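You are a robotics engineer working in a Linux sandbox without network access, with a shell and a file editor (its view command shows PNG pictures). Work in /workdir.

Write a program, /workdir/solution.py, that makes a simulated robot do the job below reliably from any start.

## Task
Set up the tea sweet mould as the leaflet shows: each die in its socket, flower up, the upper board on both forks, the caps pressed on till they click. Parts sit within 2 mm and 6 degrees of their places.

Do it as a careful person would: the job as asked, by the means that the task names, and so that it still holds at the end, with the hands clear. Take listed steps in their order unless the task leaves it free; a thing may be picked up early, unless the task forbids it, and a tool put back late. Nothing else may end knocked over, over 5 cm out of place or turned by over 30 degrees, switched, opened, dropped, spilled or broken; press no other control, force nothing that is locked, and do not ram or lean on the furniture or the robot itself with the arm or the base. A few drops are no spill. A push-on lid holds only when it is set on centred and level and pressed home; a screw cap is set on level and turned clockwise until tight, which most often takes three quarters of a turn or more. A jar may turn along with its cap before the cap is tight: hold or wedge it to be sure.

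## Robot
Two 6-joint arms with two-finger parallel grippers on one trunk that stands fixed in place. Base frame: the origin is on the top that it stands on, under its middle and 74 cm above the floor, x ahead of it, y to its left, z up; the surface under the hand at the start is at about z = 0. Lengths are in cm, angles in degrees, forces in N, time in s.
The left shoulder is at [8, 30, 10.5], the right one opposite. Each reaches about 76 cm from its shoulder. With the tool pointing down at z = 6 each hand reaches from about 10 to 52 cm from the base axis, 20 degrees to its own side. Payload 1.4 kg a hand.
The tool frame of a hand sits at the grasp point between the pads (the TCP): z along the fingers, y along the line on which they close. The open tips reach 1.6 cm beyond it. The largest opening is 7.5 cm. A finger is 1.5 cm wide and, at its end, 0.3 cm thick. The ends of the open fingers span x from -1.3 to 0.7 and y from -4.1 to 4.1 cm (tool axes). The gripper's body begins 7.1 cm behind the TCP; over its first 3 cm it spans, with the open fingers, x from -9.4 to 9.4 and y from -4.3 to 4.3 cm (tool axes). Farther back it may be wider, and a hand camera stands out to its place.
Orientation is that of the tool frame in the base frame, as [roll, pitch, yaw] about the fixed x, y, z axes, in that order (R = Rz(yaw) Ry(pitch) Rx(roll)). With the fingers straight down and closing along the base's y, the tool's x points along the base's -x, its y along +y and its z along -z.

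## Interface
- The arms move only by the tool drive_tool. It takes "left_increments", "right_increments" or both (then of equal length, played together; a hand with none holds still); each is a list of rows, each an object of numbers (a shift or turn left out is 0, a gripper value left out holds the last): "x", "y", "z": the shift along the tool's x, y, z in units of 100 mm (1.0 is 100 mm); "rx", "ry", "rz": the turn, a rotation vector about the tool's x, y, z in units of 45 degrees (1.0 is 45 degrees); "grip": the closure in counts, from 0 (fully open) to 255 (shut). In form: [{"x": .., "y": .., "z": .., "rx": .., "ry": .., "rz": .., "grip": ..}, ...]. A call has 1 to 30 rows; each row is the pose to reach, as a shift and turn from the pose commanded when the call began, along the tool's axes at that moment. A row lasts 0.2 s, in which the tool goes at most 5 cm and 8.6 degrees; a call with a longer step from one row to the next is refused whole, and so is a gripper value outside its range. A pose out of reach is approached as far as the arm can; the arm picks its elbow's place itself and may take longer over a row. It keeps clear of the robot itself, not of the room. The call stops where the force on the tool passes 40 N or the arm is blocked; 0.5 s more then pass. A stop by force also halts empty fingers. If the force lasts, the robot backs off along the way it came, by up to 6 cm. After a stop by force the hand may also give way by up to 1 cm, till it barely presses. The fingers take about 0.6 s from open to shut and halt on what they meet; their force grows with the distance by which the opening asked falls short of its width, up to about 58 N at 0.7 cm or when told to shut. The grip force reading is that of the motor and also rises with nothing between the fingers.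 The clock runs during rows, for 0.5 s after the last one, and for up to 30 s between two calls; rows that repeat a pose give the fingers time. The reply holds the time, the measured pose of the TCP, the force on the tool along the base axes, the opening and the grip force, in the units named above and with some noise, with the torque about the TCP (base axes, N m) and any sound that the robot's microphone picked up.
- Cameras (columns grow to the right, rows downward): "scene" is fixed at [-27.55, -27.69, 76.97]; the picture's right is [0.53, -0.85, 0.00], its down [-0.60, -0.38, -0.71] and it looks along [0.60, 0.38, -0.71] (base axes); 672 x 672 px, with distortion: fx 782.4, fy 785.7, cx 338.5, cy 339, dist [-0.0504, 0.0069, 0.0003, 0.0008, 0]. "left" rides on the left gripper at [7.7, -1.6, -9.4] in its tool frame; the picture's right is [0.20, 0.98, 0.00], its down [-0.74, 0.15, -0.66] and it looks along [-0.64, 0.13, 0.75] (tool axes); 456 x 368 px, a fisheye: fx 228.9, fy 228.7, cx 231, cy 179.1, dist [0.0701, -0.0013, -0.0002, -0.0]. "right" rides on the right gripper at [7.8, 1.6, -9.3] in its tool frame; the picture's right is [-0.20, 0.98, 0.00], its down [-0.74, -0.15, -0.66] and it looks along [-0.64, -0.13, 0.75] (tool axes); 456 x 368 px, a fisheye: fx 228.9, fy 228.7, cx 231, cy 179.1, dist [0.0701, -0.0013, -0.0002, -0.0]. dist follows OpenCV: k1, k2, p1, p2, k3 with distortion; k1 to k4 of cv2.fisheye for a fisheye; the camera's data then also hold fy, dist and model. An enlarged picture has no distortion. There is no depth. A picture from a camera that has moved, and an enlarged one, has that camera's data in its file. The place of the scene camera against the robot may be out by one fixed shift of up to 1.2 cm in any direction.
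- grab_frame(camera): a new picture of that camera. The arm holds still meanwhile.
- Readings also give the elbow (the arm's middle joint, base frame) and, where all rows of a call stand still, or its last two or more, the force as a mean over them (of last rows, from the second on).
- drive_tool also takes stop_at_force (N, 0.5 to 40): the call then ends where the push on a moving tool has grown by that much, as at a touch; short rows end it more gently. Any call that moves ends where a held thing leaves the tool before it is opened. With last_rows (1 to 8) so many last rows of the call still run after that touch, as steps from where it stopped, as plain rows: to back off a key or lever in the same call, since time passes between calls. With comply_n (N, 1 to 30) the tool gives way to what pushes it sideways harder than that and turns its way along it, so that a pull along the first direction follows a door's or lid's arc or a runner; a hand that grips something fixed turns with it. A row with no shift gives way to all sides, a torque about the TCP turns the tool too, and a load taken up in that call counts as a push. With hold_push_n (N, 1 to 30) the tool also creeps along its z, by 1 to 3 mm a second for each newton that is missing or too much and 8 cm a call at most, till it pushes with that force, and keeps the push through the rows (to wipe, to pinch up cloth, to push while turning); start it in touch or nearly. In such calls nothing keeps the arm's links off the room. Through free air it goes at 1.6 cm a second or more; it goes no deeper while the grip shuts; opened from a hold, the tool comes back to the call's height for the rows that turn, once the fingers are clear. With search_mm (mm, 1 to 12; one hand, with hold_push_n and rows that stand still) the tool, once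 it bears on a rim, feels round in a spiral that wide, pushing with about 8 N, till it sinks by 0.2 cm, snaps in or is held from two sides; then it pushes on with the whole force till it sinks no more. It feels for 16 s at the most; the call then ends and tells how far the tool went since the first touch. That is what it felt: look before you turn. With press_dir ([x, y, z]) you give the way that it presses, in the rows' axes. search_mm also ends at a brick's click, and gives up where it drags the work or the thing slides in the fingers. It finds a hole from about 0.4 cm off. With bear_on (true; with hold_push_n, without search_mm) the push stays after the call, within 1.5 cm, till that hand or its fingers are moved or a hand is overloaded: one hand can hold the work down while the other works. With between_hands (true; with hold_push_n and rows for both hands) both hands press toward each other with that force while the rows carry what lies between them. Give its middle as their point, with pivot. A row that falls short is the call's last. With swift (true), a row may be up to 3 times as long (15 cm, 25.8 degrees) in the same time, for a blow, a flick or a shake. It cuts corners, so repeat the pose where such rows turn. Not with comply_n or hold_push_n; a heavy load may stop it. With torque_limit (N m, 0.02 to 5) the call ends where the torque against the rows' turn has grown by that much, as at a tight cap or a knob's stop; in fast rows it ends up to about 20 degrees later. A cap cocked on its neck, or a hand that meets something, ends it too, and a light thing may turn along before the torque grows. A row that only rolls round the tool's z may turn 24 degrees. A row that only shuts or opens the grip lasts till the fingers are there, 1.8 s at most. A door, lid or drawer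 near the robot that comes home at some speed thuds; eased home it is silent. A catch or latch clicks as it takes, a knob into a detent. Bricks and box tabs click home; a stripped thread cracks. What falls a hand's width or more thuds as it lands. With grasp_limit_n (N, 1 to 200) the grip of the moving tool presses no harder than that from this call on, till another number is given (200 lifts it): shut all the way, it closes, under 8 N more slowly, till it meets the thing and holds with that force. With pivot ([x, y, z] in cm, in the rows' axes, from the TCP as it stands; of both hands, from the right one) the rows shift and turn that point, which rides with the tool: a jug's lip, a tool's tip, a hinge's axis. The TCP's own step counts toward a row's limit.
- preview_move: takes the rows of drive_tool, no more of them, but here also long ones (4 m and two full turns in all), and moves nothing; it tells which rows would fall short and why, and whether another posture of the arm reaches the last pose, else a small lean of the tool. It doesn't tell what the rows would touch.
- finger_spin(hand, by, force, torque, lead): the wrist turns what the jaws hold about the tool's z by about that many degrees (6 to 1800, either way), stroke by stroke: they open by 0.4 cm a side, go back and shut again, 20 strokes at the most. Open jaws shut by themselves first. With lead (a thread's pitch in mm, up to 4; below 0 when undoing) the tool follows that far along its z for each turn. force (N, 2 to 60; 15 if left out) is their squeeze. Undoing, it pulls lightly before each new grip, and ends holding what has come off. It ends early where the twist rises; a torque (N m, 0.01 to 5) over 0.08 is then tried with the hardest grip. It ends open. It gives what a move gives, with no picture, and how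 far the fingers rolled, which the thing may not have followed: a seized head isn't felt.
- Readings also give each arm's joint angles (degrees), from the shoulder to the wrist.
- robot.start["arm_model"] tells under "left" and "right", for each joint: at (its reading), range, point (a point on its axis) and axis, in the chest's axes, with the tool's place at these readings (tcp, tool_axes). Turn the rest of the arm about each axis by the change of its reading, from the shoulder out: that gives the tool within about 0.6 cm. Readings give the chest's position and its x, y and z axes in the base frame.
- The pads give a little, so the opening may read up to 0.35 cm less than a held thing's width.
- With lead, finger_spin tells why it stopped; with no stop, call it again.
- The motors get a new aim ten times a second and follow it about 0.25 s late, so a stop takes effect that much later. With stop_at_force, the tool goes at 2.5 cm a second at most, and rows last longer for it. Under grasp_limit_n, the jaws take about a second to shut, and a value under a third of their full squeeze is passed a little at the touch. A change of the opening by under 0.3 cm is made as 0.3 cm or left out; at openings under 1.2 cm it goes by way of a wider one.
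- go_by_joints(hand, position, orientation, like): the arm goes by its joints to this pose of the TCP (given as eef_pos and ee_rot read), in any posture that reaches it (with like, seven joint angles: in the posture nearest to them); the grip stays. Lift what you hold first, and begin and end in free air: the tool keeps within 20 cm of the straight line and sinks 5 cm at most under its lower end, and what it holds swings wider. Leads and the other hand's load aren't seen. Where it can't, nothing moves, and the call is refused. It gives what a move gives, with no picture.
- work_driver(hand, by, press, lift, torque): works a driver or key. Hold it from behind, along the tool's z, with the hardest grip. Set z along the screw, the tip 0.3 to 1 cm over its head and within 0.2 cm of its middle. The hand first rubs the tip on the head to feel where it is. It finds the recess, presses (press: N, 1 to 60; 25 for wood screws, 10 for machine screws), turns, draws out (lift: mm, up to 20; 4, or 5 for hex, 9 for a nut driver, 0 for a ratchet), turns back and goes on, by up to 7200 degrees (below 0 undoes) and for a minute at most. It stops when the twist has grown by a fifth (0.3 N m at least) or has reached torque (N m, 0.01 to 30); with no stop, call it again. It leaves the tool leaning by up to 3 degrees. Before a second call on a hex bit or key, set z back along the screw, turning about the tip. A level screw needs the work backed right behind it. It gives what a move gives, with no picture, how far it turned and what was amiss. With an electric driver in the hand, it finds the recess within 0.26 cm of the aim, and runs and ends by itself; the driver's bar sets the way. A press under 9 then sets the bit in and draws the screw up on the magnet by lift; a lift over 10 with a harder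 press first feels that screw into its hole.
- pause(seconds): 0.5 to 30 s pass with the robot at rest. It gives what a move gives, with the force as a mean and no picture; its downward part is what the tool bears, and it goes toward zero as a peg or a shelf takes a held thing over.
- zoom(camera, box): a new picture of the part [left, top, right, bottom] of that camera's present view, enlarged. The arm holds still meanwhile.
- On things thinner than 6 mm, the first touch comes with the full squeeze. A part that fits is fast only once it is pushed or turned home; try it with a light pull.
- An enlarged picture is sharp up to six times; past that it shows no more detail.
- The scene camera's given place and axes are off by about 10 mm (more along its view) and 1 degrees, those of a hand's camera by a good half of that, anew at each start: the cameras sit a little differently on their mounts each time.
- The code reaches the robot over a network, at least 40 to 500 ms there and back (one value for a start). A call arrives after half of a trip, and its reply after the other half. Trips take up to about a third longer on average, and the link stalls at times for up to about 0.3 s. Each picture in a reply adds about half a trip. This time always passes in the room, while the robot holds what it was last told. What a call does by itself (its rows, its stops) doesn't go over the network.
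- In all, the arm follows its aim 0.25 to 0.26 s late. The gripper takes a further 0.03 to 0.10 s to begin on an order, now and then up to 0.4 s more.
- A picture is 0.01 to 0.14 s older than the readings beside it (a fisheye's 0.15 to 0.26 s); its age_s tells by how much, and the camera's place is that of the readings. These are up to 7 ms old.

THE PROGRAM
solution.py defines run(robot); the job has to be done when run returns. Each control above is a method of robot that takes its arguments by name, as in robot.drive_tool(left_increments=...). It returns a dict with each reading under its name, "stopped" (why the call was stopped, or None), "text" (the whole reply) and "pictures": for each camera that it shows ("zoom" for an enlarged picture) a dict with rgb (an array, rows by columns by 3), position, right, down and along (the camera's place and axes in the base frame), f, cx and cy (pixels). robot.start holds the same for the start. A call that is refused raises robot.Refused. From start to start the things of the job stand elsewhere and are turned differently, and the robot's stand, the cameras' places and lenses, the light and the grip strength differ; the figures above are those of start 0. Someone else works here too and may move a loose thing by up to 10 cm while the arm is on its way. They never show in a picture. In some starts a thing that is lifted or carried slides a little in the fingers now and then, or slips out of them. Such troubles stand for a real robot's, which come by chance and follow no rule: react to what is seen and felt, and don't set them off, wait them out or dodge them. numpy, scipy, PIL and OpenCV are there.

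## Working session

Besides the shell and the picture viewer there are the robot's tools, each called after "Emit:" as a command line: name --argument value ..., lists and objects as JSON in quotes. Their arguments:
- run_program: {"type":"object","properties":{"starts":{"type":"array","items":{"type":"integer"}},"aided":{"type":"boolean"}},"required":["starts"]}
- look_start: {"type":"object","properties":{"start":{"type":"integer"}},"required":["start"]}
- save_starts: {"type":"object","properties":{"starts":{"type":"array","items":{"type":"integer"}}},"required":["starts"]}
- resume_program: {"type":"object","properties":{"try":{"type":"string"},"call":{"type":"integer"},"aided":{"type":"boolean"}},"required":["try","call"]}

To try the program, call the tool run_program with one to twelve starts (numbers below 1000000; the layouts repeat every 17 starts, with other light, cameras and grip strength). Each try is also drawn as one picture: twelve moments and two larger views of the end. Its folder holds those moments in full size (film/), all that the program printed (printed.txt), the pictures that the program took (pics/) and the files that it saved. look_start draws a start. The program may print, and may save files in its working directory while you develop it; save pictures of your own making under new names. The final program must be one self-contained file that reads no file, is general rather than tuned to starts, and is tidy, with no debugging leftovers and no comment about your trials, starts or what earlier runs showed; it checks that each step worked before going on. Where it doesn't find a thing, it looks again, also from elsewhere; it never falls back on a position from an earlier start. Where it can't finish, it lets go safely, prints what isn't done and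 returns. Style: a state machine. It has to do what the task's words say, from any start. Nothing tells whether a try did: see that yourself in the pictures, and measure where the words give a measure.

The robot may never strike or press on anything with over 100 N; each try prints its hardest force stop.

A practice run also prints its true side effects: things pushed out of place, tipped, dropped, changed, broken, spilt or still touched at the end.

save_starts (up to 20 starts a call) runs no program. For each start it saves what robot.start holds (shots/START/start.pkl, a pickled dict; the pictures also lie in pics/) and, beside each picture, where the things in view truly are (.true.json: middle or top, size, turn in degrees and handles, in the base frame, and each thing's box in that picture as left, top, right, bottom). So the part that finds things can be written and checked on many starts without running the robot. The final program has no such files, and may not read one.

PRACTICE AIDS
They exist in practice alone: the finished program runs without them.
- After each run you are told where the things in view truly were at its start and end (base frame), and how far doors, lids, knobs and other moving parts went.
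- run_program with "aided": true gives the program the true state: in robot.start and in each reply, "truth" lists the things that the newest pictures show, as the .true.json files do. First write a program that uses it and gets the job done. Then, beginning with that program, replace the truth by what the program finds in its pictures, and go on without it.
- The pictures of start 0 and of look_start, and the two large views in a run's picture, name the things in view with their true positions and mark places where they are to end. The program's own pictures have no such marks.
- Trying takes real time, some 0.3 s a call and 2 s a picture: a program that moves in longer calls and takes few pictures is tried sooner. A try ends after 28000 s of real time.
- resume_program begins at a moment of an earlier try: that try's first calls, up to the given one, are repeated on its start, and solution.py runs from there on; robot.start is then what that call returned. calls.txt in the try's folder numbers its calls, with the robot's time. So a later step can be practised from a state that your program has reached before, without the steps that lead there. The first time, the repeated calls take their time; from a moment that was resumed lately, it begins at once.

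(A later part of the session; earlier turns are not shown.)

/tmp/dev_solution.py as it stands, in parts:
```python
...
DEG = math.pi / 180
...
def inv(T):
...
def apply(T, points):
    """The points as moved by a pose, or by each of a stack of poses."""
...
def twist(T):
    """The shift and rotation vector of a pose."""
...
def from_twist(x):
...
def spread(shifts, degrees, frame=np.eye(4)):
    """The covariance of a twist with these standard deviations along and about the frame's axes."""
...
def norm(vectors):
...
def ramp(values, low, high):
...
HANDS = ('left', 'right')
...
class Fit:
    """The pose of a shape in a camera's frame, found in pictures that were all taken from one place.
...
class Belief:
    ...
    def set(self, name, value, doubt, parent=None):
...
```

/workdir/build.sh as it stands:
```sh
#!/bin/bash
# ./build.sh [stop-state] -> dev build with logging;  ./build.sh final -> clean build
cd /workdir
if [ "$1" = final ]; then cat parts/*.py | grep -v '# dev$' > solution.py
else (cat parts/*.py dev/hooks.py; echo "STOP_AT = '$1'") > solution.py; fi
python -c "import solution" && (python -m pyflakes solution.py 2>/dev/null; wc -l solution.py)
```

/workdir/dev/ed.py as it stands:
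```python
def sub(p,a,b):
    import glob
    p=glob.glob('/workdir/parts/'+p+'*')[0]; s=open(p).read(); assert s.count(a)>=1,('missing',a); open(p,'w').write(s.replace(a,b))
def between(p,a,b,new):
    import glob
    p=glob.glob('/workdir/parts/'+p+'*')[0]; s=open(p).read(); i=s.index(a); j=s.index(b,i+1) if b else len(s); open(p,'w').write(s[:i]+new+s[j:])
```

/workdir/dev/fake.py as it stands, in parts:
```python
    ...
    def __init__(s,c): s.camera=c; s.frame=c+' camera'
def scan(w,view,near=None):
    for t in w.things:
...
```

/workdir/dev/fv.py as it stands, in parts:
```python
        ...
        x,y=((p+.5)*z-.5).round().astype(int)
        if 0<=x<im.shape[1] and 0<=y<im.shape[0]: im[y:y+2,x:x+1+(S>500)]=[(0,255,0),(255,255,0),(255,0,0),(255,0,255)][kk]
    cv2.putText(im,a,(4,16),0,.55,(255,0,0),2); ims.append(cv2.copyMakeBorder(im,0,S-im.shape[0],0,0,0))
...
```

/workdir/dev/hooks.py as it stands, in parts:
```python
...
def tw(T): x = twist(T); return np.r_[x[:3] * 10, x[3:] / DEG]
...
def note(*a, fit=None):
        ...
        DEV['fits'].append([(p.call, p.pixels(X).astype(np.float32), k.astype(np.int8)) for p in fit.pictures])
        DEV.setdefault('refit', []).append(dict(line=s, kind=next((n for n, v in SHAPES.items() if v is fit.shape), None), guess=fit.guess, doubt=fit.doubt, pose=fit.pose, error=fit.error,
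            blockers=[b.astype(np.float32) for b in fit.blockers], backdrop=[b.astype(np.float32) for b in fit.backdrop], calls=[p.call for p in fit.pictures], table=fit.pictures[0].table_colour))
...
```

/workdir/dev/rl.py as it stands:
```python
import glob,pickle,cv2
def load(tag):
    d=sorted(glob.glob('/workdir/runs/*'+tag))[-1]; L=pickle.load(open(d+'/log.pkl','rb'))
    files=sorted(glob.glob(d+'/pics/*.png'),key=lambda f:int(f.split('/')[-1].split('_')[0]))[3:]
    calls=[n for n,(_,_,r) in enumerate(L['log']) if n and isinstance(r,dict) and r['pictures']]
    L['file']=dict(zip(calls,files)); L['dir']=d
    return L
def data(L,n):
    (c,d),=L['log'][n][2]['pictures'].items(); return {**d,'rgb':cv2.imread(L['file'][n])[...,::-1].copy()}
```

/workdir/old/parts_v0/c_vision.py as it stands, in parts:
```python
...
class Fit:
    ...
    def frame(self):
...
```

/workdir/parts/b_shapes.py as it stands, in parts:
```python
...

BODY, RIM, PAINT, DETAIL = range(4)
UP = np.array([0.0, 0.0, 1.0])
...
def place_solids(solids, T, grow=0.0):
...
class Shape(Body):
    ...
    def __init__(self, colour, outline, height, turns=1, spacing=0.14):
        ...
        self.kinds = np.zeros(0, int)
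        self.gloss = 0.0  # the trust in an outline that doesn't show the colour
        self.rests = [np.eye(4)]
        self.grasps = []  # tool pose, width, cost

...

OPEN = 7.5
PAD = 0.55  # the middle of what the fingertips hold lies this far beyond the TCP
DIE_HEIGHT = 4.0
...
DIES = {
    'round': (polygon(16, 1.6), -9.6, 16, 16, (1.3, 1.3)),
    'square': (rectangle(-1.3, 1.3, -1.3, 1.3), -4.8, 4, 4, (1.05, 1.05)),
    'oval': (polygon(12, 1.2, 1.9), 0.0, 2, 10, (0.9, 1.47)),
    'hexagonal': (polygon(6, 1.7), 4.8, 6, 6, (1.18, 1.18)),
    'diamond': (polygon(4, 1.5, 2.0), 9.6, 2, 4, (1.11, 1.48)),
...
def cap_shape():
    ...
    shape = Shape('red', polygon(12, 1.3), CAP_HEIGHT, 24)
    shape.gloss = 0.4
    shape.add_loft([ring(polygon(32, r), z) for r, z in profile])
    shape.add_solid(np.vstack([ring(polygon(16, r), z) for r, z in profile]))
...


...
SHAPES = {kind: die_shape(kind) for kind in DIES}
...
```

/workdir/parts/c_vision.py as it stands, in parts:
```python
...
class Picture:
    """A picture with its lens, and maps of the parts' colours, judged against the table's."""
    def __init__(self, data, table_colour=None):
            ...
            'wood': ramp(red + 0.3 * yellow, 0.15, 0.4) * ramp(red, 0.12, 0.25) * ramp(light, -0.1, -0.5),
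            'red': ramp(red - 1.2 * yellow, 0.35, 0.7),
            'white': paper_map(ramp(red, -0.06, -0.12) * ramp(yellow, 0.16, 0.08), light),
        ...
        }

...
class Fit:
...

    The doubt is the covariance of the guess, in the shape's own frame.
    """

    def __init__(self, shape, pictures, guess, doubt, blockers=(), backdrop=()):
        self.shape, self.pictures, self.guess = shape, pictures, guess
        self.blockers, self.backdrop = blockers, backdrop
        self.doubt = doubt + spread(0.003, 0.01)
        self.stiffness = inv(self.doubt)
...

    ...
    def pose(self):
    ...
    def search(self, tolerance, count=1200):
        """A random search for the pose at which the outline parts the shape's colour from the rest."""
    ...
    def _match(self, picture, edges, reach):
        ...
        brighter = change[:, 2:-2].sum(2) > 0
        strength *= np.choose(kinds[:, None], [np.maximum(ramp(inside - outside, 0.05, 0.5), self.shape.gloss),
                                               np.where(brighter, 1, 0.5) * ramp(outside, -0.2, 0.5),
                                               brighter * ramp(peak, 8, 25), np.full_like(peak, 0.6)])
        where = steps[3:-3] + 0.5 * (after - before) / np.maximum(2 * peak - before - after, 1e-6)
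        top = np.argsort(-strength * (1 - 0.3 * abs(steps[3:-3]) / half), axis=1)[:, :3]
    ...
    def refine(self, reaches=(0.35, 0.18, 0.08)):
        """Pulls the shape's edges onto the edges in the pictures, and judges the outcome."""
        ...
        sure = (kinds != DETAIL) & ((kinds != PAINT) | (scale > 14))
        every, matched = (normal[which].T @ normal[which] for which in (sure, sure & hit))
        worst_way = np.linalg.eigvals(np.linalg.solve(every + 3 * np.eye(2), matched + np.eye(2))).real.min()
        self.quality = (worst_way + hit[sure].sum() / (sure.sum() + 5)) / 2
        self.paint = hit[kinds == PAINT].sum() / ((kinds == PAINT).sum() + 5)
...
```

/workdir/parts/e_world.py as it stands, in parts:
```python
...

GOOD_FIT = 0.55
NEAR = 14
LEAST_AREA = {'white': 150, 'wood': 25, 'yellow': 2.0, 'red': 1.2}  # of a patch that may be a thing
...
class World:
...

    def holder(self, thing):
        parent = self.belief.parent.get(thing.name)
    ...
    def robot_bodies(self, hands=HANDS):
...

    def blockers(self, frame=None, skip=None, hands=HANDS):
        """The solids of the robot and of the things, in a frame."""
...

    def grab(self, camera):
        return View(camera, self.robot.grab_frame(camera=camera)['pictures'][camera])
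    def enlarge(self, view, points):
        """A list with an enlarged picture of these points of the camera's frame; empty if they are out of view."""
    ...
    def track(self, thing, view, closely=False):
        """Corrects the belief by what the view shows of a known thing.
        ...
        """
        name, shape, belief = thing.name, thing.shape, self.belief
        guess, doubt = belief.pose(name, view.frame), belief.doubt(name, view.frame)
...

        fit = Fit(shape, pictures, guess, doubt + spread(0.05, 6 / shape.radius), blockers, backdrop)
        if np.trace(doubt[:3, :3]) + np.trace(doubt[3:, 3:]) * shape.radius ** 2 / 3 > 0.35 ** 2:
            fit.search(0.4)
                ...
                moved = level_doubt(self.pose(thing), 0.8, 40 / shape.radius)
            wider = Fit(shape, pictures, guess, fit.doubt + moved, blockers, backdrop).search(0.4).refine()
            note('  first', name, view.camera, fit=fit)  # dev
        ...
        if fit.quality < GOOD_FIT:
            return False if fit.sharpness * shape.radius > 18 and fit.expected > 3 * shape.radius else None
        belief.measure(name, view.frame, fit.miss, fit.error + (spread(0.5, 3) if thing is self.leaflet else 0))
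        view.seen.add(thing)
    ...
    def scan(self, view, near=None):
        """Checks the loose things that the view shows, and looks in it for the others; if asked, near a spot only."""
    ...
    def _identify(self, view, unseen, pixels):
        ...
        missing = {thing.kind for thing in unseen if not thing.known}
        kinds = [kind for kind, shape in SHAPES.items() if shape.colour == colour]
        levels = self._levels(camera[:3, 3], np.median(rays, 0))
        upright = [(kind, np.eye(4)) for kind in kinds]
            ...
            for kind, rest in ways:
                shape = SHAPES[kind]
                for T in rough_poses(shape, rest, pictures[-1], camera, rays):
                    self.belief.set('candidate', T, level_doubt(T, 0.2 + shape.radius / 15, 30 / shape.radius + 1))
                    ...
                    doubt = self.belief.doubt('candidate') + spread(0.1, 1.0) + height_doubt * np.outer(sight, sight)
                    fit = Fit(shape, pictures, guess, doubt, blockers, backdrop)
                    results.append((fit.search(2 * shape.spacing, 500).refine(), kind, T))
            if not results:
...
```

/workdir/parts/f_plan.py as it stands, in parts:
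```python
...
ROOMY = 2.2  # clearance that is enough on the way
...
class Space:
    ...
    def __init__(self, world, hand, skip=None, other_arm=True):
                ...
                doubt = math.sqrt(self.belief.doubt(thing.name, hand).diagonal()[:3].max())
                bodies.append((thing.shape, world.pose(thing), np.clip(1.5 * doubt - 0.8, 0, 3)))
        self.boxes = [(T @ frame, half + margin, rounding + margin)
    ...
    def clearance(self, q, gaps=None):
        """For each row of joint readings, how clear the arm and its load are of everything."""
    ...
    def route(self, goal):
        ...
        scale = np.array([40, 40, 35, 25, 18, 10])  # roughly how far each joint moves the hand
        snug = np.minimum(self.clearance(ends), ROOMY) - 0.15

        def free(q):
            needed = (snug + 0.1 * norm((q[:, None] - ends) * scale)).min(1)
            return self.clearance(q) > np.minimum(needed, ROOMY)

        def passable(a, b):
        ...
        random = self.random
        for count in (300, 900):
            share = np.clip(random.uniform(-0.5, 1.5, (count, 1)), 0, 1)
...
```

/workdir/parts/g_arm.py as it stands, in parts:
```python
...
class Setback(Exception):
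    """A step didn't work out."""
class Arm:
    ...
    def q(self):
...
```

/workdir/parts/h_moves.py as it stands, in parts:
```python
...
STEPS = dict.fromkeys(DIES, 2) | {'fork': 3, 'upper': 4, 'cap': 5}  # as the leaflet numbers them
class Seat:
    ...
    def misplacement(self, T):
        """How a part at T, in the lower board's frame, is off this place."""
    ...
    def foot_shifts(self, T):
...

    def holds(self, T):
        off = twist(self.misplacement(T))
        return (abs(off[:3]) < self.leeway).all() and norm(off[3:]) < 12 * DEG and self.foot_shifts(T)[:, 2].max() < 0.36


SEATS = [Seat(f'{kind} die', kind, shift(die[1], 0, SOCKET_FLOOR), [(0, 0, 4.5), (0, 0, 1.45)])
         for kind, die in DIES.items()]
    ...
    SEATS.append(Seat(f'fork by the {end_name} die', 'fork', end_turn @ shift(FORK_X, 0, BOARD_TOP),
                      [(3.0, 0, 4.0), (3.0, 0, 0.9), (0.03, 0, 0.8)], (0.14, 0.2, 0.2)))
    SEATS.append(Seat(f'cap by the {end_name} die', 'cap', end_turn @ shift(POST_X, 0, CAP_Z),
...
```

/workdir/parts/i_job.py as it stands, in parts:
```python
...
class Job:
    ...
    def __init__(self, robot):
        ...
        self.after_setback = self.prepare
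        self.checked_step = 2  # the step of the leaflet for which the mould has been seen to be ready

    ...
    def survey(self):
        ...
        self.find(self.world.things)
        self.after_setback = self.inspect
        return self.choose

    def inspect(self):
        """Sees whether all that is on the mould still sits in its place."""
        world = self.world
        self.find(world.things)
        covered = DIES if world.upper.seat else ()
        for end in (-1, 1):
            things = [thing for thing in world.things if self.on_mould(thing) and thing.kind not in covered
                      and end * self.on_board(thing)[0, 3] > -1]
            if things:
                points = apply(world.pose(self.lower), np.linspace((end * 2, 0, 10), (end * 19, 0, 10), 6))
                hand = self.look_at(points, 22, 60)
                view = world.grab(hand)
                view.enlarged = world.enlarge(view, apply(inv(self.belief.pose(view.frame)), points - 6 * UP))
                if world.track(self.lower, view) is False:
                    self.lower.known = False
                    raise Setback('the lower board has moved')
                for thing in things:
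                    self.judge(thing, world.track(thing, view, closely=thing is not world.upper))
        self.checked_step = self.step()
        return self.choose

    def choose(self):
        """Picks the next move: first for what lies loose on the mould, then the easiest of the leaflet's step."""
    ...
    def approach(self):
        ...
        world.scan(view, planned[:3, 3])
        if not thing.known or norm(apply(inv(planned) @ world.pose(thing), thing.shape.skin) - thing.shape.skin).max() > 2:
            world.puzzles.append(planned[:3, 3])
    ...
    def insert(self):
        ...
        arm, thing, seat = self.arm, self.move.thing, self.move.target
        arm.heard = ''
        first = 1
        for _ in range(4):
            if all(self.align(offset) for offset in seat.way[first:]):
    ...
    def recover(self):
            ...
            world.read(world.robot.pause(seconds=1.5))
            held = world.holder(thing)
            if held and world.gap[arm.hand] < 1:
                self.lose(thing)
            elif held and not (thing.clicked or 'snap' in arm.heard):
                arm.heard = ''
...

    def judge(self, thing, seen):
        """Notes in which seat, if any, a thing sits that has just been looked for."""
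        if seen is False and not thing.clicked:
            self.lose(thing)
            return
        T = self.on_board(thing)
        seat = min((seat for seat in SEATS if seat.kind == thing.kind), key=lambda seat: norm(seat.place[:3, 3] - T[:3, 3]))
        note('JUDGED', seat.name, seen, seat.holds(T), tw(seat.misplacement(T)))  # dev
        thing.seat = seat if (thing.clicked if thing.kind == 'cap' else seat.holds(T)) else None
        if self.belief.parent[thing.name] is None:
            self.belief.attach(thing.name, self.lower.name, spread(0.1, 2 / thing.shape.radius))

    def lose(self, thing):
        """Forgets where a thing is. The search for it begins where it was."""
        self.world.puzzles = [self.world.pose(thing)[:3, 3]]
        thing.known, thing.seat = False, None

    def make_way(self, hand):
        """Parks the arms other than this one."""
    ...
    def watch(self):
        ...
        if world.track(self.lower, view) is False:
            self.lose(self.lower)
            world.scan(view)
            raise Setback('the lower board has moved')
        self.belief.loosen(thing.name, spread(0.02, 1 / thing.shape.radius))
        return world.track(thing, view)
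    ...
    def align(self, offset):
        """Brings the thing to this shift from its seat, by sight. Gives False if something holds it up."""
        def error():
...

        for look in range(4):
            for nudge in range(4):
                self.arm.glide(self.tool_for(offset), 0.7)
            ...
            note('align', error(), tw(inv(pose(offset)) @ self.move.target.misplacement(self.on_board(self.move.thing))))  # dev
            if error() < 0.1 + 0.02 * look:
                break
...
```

```bash
cd /workdir/dev && python - <<'EOF'
from ed import *
sub('b',"BODY, RIM, PAINT, DETAIL = range(4)","BODY, RIM, PAINT, DETAIL, PART = range(5)  # kinds of edges")
sub('b',"        self.gloss = 0.0  # the trust in an outline that doesn't show the colour\n","")
sub('b',"    shape.gloss = 0.4\n","")
sub('b',"""OPEN = 7.5
""",'''class Assembly(Shape):
    """A shape with others fixed to it, each given with its pose."""

    def __init__(self, base, parts):
        super().__init__(base.colour, base.outline, base.height, spacing=base.spacing)
        self.parts = [(base, np.eye(4)), *parts]

    def visible(self, T, blockers=(), backdrop=()):
        solids = [place_solids(shape.solids, T @ place, -0.03) for shape, place in self.parts]
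        found = []
        for i, (shape, place) in enumerate(self.parts):
            others = [(self.parts[j][0].colour, solid) for j in range(len(solids)) if j != i for solid in solids[j]]
            *edges, kinds = shape.visible(T @ place, [*(solid for _, solid in others), *blockers],
                                          [solid for colour, solid in others if colour == shape.colour])
            found.append((*edges, np.where((kinds == BODY) & (shape.colour != self.colour), PART, kinds)))
        return tuple(np.concatenate(column) for column in zip(*found))


OPEN = 7.5
''')
sub('c',"'red': ramp(red - 1.2 * yellow, 0.35, 0.7),","'red': ramp(red - 1.2 * yellow, 0.45, 0.8) * ramp(light + red, -1.6, -1.0),")
sub('c',"""    The doubt is the covariance of the guess, in the shape's own frame.
    \"\"\"

    def __init__(self, shape, pictures, guess, doubt, blockers=(), backdrop=()):
        self.shape, self.pictures, self.guess = shape, pictures, guess
        self.blockers, self.backdrop = blockers, backdrop
""","""    The doubt is the covariance of the guess, in the shape's own frame. The lenience is the trust in an outline at
    which gloss or shade hides the shape's colour.
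    \"\"\"

    def __init__(self, shape, pictures, guess, doubt, blockers=(), backdrop=(), lenience=0.0):
        self.shape, self.pictures, self.guess = shape, pictures, guess
        self.blockers, self.backdrop, self.lenience = blockers, backdrop, lenience
""")
sub('c',"""        strength *= np.choose(kinds[:, None], [np.maximum(ramp(inside - outside, 0.05, 0.5), self.shape.gloss),
                                               np.where(brighter, 1, 0.5) * ramp(outside, -0.2, 0.5),
                                               brighter * ramp(peak, 8, 25), np.full_like(peak, 0.6)])
""","""        strength *= np.choose(kinds[:, None], [np.maximum(ramp(inside - outside, 0.05, 0.5), self.lenience),
                                               np.where(brighter, 1, 0.5) * ramp(outside + self.lenience, -0.2, 0.5),
                                               brighter * ramp(peak, 8, 25), 0.6, 0.7])
""")
sub('c',"""        every, matched = (normal[which].T @ normal[which] for which in (sure, sure & hit))
""","""        length = np.clip(scale / np.percentile(scale, 70), 0.2, 1)
        every, matched = (normal.T * (length * which) @ normal for which in (sure, sure & hit))
""")
sub('c',"(worst_way + hit[sure].sum() / (sure.sum() + 5)) / 2","(worst_way + np.trace(matched) / (np.trace(every) + 5)) / 2")
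# world
sub('e',"GOOD_FIT = 0.55\n","GOOD_FIT, BAD_FIT = 0.55, 0.4\n")
between('e',"    def blockers(self","    def grab",'''    def parts(self, thing):
        """The things that are seated on this one."""
        return [part for part in self.things if part.seat and thing is self.lower]

    def look_of(self, thing):
        parts = [(part.shape, self.belief.pose(part.name, thing.name)) for part in self.parts(thing)]
        return Assembly(thing.shape, parts) if parts else thing.shape

    def blockers(self, frame=None, skip=None, hands=HANDS):
        """The solids of the robot and of the things, in a frame."""
        back = inv(self.belief.pose(frame))
        margin = 1.0 if frame == 'scene camera' else 0.1
        solids = [solid for body, T in self.robot_bodies(hands) for solid in place_solids(body.solids, back @ T, margin)]
        others = [thing for thing in self.things if thing not in (skip, *self.parts(skip))]
        return solids + self._solids(frame, others, -0.03)

    def _solids(self, frame, things, margin):
        return [solid for thing in things if thing.known and (self.lower.known or not thing.seat)
                for solid in place_solids(thing.shape.solids, self.belief.pose(thing.name, frame), margin)]

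''')
sub('e',"name, shape, belief = thing.name, thing.shape, self.belief","name, shape, belief = thing.name, self.look_of(thing), self.belief")
sub('e',"""        fit = Fit(shape, pictures, guess, doubt + spread(0.05, 6 / shape.radius), blockers, backdrop)
""","""        setting = blockers, backdrop, 0.0 if shape.colour == 'yellow' else 0.5
        fit = Fit(shape, pictures, guess, doubt + spread(0.05, 6 / shape.radius), *setting)
""")
sub('e',"fit.doubt + moved, blockers, backdrop)","fit.doubt + moved, *setting)")
sub('e',"""            return False if fit.sharpness * shape.radius > 18 and fit.expected > 3 * shape.radius else None
""","""            plain = fit.sharpness * shape.radius > 18 and fit.expected > 3 * shape.radius
            return False if plain and fit.quality < BAD_FIT else None
""")
sub('e',"""        kinds = [kind for kind, shape in SHAPES.items() if shape.colour == colour]
""","""        kinds = {thing.kind: self.look_of(thing) for thing in self.things if thing.shape.colour == colour}
""")
sub('e',"                shape = SHAPES[kind]\n                for T in rough","                shape = kinds[kind]\n                for T in rough")
sub('e',"""                    fit = Fit(shape, pictures, guess, doubt, blockers, backdrop)
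""","""                    fit = Fit(shape, pictures, guess, doubt, blockers, backdrop, 0.4 * (colour == 'wood'))
""")
# moves
sub('h',"[(3.0, 0, 4.0), (3.0, 0, 0.9), (0.03, 0, 0.8)], (0.14, 0.2, 0.2)))","[(0.4, 0, 6.6), (0.4, 0, 5.5), (0.03, 0, 0.8)], (0.14, 0.3, 0.25)))")
sub('h',"""    def holds(self, T):
        off = twist(self.misplacement(T))
        return (abs(off[:3]) < self.leeway).all() and norm(off[3:]) < 12 * DEG and self.foot_shifts(T)[:, 2].max() < 0.36
""",'''    def misfit(self, T):
        """Under 1 if the part sits in this place."""
        off = twist(self.misplacement(T))
        return max(*abs(off[:3]) / self.leeway, norm(off[3:]) / (12 * DEG), self.foot_shifts(T)[:, 2].max() / 0.36)
''')
# job
between('i',"    def judge(self","    def lose(",'''    def judge(self, thing, seen):
        """Notes in which seat, if any, a thing sits that has just been looked for."""
        if seen is False and not thing.clicked:
            self.lose(thing)
            return
        T = self.on_board(thing)
        seat = min((seat for seat in SEATS if seat.kind == thing.kind), key=lambda seat: seat.misfit(T))
        note('JUDGED', seat.name, seen, seat.misfit(T), tw(seat.misplacement(T)))  # dev
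        sits = thing.clicked if thing.kind == 'cap' else seat.misfit(T) < (1.4 if thing.seat else 1)
        thing.seat = seat if sits else None
        if sits:
            play = np.array([0.25 if thing.kind == 'fork' else 0.05, 0.05, 0.01, 0.001, 0.001, 0.06 / thing.shape.radius])
            off = seat.misplacement(T)
            turned = inv(seat.place @ off) @ T
            self.belief.set(thing.name, seat.place @ from_twist(np.clip(twist(off), -play, play)) @ turned,
                            spread(play[:3], play[3:] / DEG), self.lower.name)

''')
sub('i',"        self.after_setback = self.inspect\n","        self.after_setback = self.choose\n")
sub('i',"self.checked_step = 2  # the step of the leaflet for which the mould has been seen to be ready","self.checked_step = STEPS['fork']  # the mould is inspected before any step of the leaflet after this one")
sub('i',"""            held = world.holder(thing)
""","""            held = world.holder(thing)
            if held or arm.adrift or self.on_mould(thing):
                self.checked_step = 0
""")
sub('i',"""                arm.heard = ''
                self.checked_step = 0
""","""                arm.heard = ''
""")
sub('i',"""            self.lose(self.lower)
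            world.scan(view)
            raise Setback('the lower board has moved')
""","""            raise Setback('the lower board is not where it was')
""")
between('i',"    def inspect(self):","    def choose(",'''    def inspect(self):
        """Looks at both halves of the mould, to see whether it and all that is on it still sit in their places."""
        world = self.world
        self.find(world.things)
        covered = DIES if world.upper.seat else ()
        for end in (-1, 1):
            points = apply(world.pose(self.lower), np.linspace((end * 2, 0, 10), (end * 19, 0, 10), 6))
            view = world.grab(self.look_at(points, 22, 60))
            view.enlarged = world.enlarge(view, apply(inv(self.belief.pose(view.frame)), points - 6 * UP))
            if not world.track(self.lower, view):
                self.lose(self.lower)
                raise Setback('the lower board has moved')
            for thing in world.things:
                if self.on_mould(thing) and thing.kind not in covered and end * self.on_board(thing)[0, 3] > -1:
                    self.judge(thing, world.track(thing, view, closely=thing is not world.upper))
        self.checked_step = max(self.step(), STEPS['fork'])
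        return self.choose

''')
sub('i',"""        for look in range(4):
            for nudge""","""        board = self.world.pose(self.lower)
        for look in range(4):
            for nudge""")
sub('i',"""            if error() < 0.1 + 0.02 * look:""","""            if self.world.travelled(self.lower, board) > 1:
                return False
            if error() < 0.1 + 0.02 * look:""")
sub('i',"Gives False if something holds it up.","Gives False if it catches on the mould.")
sub('i',"if not thing.known or norm(apply(inv(planned) @ world.pose(thing), thing.shape.skin) - thing.shape.skin).max() > 2:","if not thing.known or world.travelled(thing, planned) > 2:")
sub('e',"    def holder(self, thing):",'''    def travelled(self, thing, T):
        """How far the thing is, at most, from where it would be at T."""
        return norm(apply(self.pose(thing) - T, thing.shape.skin)).max()

    def holder(self, thing):''')
# route: ease the margins on later rounds
sub('f',"""        def free(q):
            needed = (snug + 0.1 * norm((q[:, None] - ends) * scale)).min(1)
            return self.clearance(q) > np.minimum(needed, ROOMY)
""","""        care = 1.0

        def free(q):
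            needed = (snug + 0.1 * care ** 2 * norm((q[:, None] - ends) * scale)).min(1)
            return self.clearance(q) > np.minimum(needed, care * ROOMY)
""")
sub('f',"ROOMY) - 0.15\n\n        care","ROOMY) - 0.15\n        care")
sub('f',"for count in (300, 900):","for count, care in ((300, 1.0), (900, 1.0), (900, 0.6)):")
EOF
sed -i "s/if v is fit.shape), None)/if v is fit.shape), None), parts=[(next(n for n, v in SHAPES.items() if v is a), b) for a, b in getattr(fit.shape, 'parts', [])[1:]], lenience=fit.lenience/" hooks.py
cd .. && ./build.sh && cd dev && cat > rf.py <<'EOF'
"""rf.py RUN PATTERN : redo logged 'track' fits with the present code"""
from lib import *
from rl import *
import re
def redo(L,r,**k):
    P=[Picture(data(L,int(c.split('_')[0])),r['table']) for c in r['calls']]
    sh=Assembly(SHAPES['lower'],[(SHAPES[a],b) for a,b in r['parts']]) if r.get('parts') else SHAPES[r['kind']]
    f=Fit(sh,P,r['guess'],r['doubt'],r['blockers'],r['backdrop'],k.get('lenience',r.get('lenience',0.5*(sh.colour!='yellow'))))
    if k.get('search'): f.search(.4)
    return f.refine()
if __name__=='__main__':
  for tag in sys.argv[2:]:
    L=load(tag); out=[]
    for r in L['refit']:
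        if re.search(sys.argv[1],r['line']): out.append('%s>%.0f'%(re.search(r' q0\.(\d\d)',r['line'])[1],100*redo(L,r).quality))
    print(tag,' '.join(out))
EOF
python rf.py 'track (lower|upper).*q0.[0-6]' 014_start2 014_start10 014_start11;  python rf.py 'track cap.*q0.[0-7]' 014_start2 014_start7 014_start10; python rf.py 'track (fork|.*die).*q0.[0-6]' 014_start2 014_start7 014_start10
```

```text
1972 solution.py
014_start2 68>30 69>83 20>87 65>89 59>66 62>65 68>71 60>70 66>91 24>88 29>89 31>93 35>94 61>88 62>81 67>71 69>90 65>67 65>64
014_start10 19>63 13>69 66>91 59>84 59>87 45>77 56>78 43>68 68>95 64>85 65>88 66>88 58>85 41>83
014_start11 68>91 49>89 62>71 46>61 57>70 63>80 50>72 67>75 28>68 10>73 67>92 60>92 68>80 62>58 68>84
014_start2 76>76
014_start7 44>38 36>86
014_start10 72>72 73>88
014_start2 66>66 66>75 67>67 69>68 67>66 65>65 66>79 65>72 64>72 64>71 66>72 61>69 53>59 56>61 48>56 52>57
014_start7 67>67 68>76 63>80 67>67
014_start10 65>65 67>79 00>0 68>76 66>78
```

```bash
cd /workdir/dev && (python fake.py 1 2 3 4 5 6 7 8 2>&1 | tail -12 & python fake.py 9 10 11 13 14 15 16 2>&1 | tail -12; wait) | sed -E 's/ (rou|squ|ova|hex|dia):[^ ]*//g' | cut -c1-200; cd ..; ./n 7 | awk '$1>=500 && $1<=507' | cut -c1-120
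```

```text
9 cpu 15 sim 55 {" the round die can't be reached": 2}
10 cpu 17 sim 98 {" the round die can't be reached": 2}
11 cpu 14 sim 61 {" the round die can't be reached": 2}
13 cpu 16 sim 60 {" the round die can't be reached": 2}
14 cpu 13 sim 47 {" the round die can't be reached": 2}
15 cpu 13 sim 47 {" the round die can't be reached": 2}
16 cpu 13 sim 47 {" the round die can't be reached": 2}
1 cpu 13 sim 57 {" the round die can't be reached": 2}
2 cpu 13 sim 55 {" the round die can't be reached": 2}
3 cpu 12 sim 47 {" the round die can't be reached": 2}
4 cpu 14 sim 54 {" the round die can't be reached": 2}
5 cpu 14 sim 60 {" the round die can't be reached": 2}
6 cpu 14 sim 46 {" the round die can't be reached": 2}
7 cpu 7 sim 115 {' the hexagonal die sits badly in the fingers': 1, " the round die can't be reached": 1}
8 cpu 16 sim 61 {" the round die can't be reached": 2}
500 692s track cap 1 right 0.95 F255 q0.83 p0.00 e13 s90 [0.7 0.5 -0.4 0.2 -0.8 0.6]
501 695s STATE take
502 695s track cap 1 right 1.43 F256 q0.88 p0.00 e13 s18 [0.9 0.4 0.3 1.8 -1.9 0.8]
502 695s grasp error [0.3 0.3 -0.8 -0.3 0.2 0.0]
503 697s gap 2.44 2.60
506 700s   first cap 1 right F257 q0.36 p0.00 e8 s112 [-4.2 -3.2 1.0 4.2 -8.2 0.6]
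506 700s track cap 1 right 3.89 F258 q0.36 p0.00 e8 s112 [-4.2 -3.2 1.0 4.2 -8.2 0.6]
506 700s SETBACK the cap 1 doesn't show in the fingers
506 700s STATE recover
```

```bash
cd /workdir/dev && python - <<'EOF'
from ed import *
sub('f',"np.clip(1.5 * doubt - 0.8, 0, 3)))","0 if skip else np.clip(1.5 * doubt - 0.8, 0, 3)))")
EOF
sed -i 's/^def scan(w,view,near=None):/&\n    w.belief.covariance*=.01/' fake.py; sed -i 's/\[(0,255,0),(255,255,0),(255,0,0),(255,0,255)\]/[(0,255,0),(255,255,0),(255,0,0),(255,0,255),(0,160,0)]/' fv.py; ../n 2 | grep -E 'track (lower|upper).*q0.[0-6]' | head -1 | cut -c1-100; ../n 2 | grep -E 'track (fork|.*die).*q0.[0-6]' | cut -c1-60 | sed -n '1p;5p;12p;15p'
```

```text
26 42s track lower board left 1.70 F14 q0.68 p0.00 e121 s8 [2.7 -10.1 -12.1 -1.8 0.6 -0.3]
27 42s track oval die left 2.01 F19 q0.66 p0.22 e39 s6 [0.1 
49 74s track fork 1 right 2.60 F56 q0.67 p0.00 e28 s10 [1.3 
136 220s track round die left 0.16 F110 q0.61 p0.61 e35 s43 
244 411s track oval die left 0.48 F157 q0.48 p0.47 e25 s42 [
```

```bash
cd /workdir && ls && cat build.sh && cat s && cat n && wc -l parts/*.py && ls dev && ls runs
```

```text
build.sh
dev
n
old
parts
pics
runs
s
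shots
solution.py
start0
#!/bin/bash
# ./build.sh [stop-state] -> dev build with logging;  ./build.sh final -> clean build
cd /workdir
if [ "$1" = final ]; then cat parts/*.py | grep -v '# dev$' > solution.py
else (cat parts/*.py dev/hooks.py; echo "STOP_AT = '$1'") > solution.py; fi
python -c "import solution" && (python -m pyflakes solution.py 2>/dev/null; wc -l solution.py)
#!/usr/bin/env python
"""s [RUNPREFIX]: one-line summaries of a batch"""
import glob,sys,re
pre=sys.argv[1] if len(sys.argv)>1 else sorted(glob.glob('/workdir/runs/*'))[-1].split('/')[-1][:3]
for d in sorted(glob.glob('/workdir/runs/%s*'%pre),key=lambda d:int(d.split('start')[1])):
    try: L=open(d+'/notes.txt').read().split('\n')
    except OSError: print(d,'no notes'); continue
    c=lambda k:sum(k in l for l in L)
    print(d.split('/')[-1],[l for l in L if ' END ' in l][-1],'| tbl',c('STATE set_down'),'wig',c('WIGGLED'),'ins',c('INSERTED'),'mov',c('MOVED'),'gone',c('GONE'),'press',[l.split()[3] for l in L if 'PRESSED' in l and 'snap' in l],'OK' if 'Not done' not in open(d+'/printed.txt').read() and not c('CRASH') else 'FAILED')
    S=[l.split()[0]+l.split('SETBACK')[1][:70] for l in L if 'SETBACK' in l]
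    if S: print('     ',' | '.join(S[:6]),'...%d'%len(S) if len(S)>6 else '')
    if c('CRASH'): print('      CRASH',L[-7:-3])
#!/bin/bash
# notes of the newest run of a start
cat $(ls -d /workdir/runs/*start$1 | tail -1)/notes.txt
  168 parts/a_kin.py
  340 parts/b_shapes.py
  236 parts/c_vision.py
  111 parts/d_belief.py
  283 parts/e_world.py
  161 parts/f_plan.py
  112 parts/g_arm.py
   92 parts/h_moves.py
  416 parts/i_job.py
 1919 total
an1.py
an2.py
cal1.pkl
cal1.py
cal2.py
cal3.py
col.py
col2.py
ed.py
exp1.py
exp2.py
exp3.py
exp_common.py
fake.py
fing0.py
fing1.py
fv.py
fviews.pkl
hooks.py
k1.py
k2.py
keep
kin0.py
lf0.py
lf1.py
lib.py
maps.py
meas0.py
meas1.py
meas2.py
meas3.py
mounts.pkl
mv.py
rf.py
rl.py
stiff.py
t1.py
v1.py
v2.py
v3.py
v4.py
why.py
002_start3
003_start13
004_start0
004_start12
004_start3
004_start5
004_start9
005_start0
005_start11
006_start6
008_start0
009_start11
009_start16
009_start21
009_start3
010_start3
011_start3
012_start3
013_start3
014_start0
014_start1
014_start10
014_start11
014_start2
014_start5
014_start7
014_start8
```

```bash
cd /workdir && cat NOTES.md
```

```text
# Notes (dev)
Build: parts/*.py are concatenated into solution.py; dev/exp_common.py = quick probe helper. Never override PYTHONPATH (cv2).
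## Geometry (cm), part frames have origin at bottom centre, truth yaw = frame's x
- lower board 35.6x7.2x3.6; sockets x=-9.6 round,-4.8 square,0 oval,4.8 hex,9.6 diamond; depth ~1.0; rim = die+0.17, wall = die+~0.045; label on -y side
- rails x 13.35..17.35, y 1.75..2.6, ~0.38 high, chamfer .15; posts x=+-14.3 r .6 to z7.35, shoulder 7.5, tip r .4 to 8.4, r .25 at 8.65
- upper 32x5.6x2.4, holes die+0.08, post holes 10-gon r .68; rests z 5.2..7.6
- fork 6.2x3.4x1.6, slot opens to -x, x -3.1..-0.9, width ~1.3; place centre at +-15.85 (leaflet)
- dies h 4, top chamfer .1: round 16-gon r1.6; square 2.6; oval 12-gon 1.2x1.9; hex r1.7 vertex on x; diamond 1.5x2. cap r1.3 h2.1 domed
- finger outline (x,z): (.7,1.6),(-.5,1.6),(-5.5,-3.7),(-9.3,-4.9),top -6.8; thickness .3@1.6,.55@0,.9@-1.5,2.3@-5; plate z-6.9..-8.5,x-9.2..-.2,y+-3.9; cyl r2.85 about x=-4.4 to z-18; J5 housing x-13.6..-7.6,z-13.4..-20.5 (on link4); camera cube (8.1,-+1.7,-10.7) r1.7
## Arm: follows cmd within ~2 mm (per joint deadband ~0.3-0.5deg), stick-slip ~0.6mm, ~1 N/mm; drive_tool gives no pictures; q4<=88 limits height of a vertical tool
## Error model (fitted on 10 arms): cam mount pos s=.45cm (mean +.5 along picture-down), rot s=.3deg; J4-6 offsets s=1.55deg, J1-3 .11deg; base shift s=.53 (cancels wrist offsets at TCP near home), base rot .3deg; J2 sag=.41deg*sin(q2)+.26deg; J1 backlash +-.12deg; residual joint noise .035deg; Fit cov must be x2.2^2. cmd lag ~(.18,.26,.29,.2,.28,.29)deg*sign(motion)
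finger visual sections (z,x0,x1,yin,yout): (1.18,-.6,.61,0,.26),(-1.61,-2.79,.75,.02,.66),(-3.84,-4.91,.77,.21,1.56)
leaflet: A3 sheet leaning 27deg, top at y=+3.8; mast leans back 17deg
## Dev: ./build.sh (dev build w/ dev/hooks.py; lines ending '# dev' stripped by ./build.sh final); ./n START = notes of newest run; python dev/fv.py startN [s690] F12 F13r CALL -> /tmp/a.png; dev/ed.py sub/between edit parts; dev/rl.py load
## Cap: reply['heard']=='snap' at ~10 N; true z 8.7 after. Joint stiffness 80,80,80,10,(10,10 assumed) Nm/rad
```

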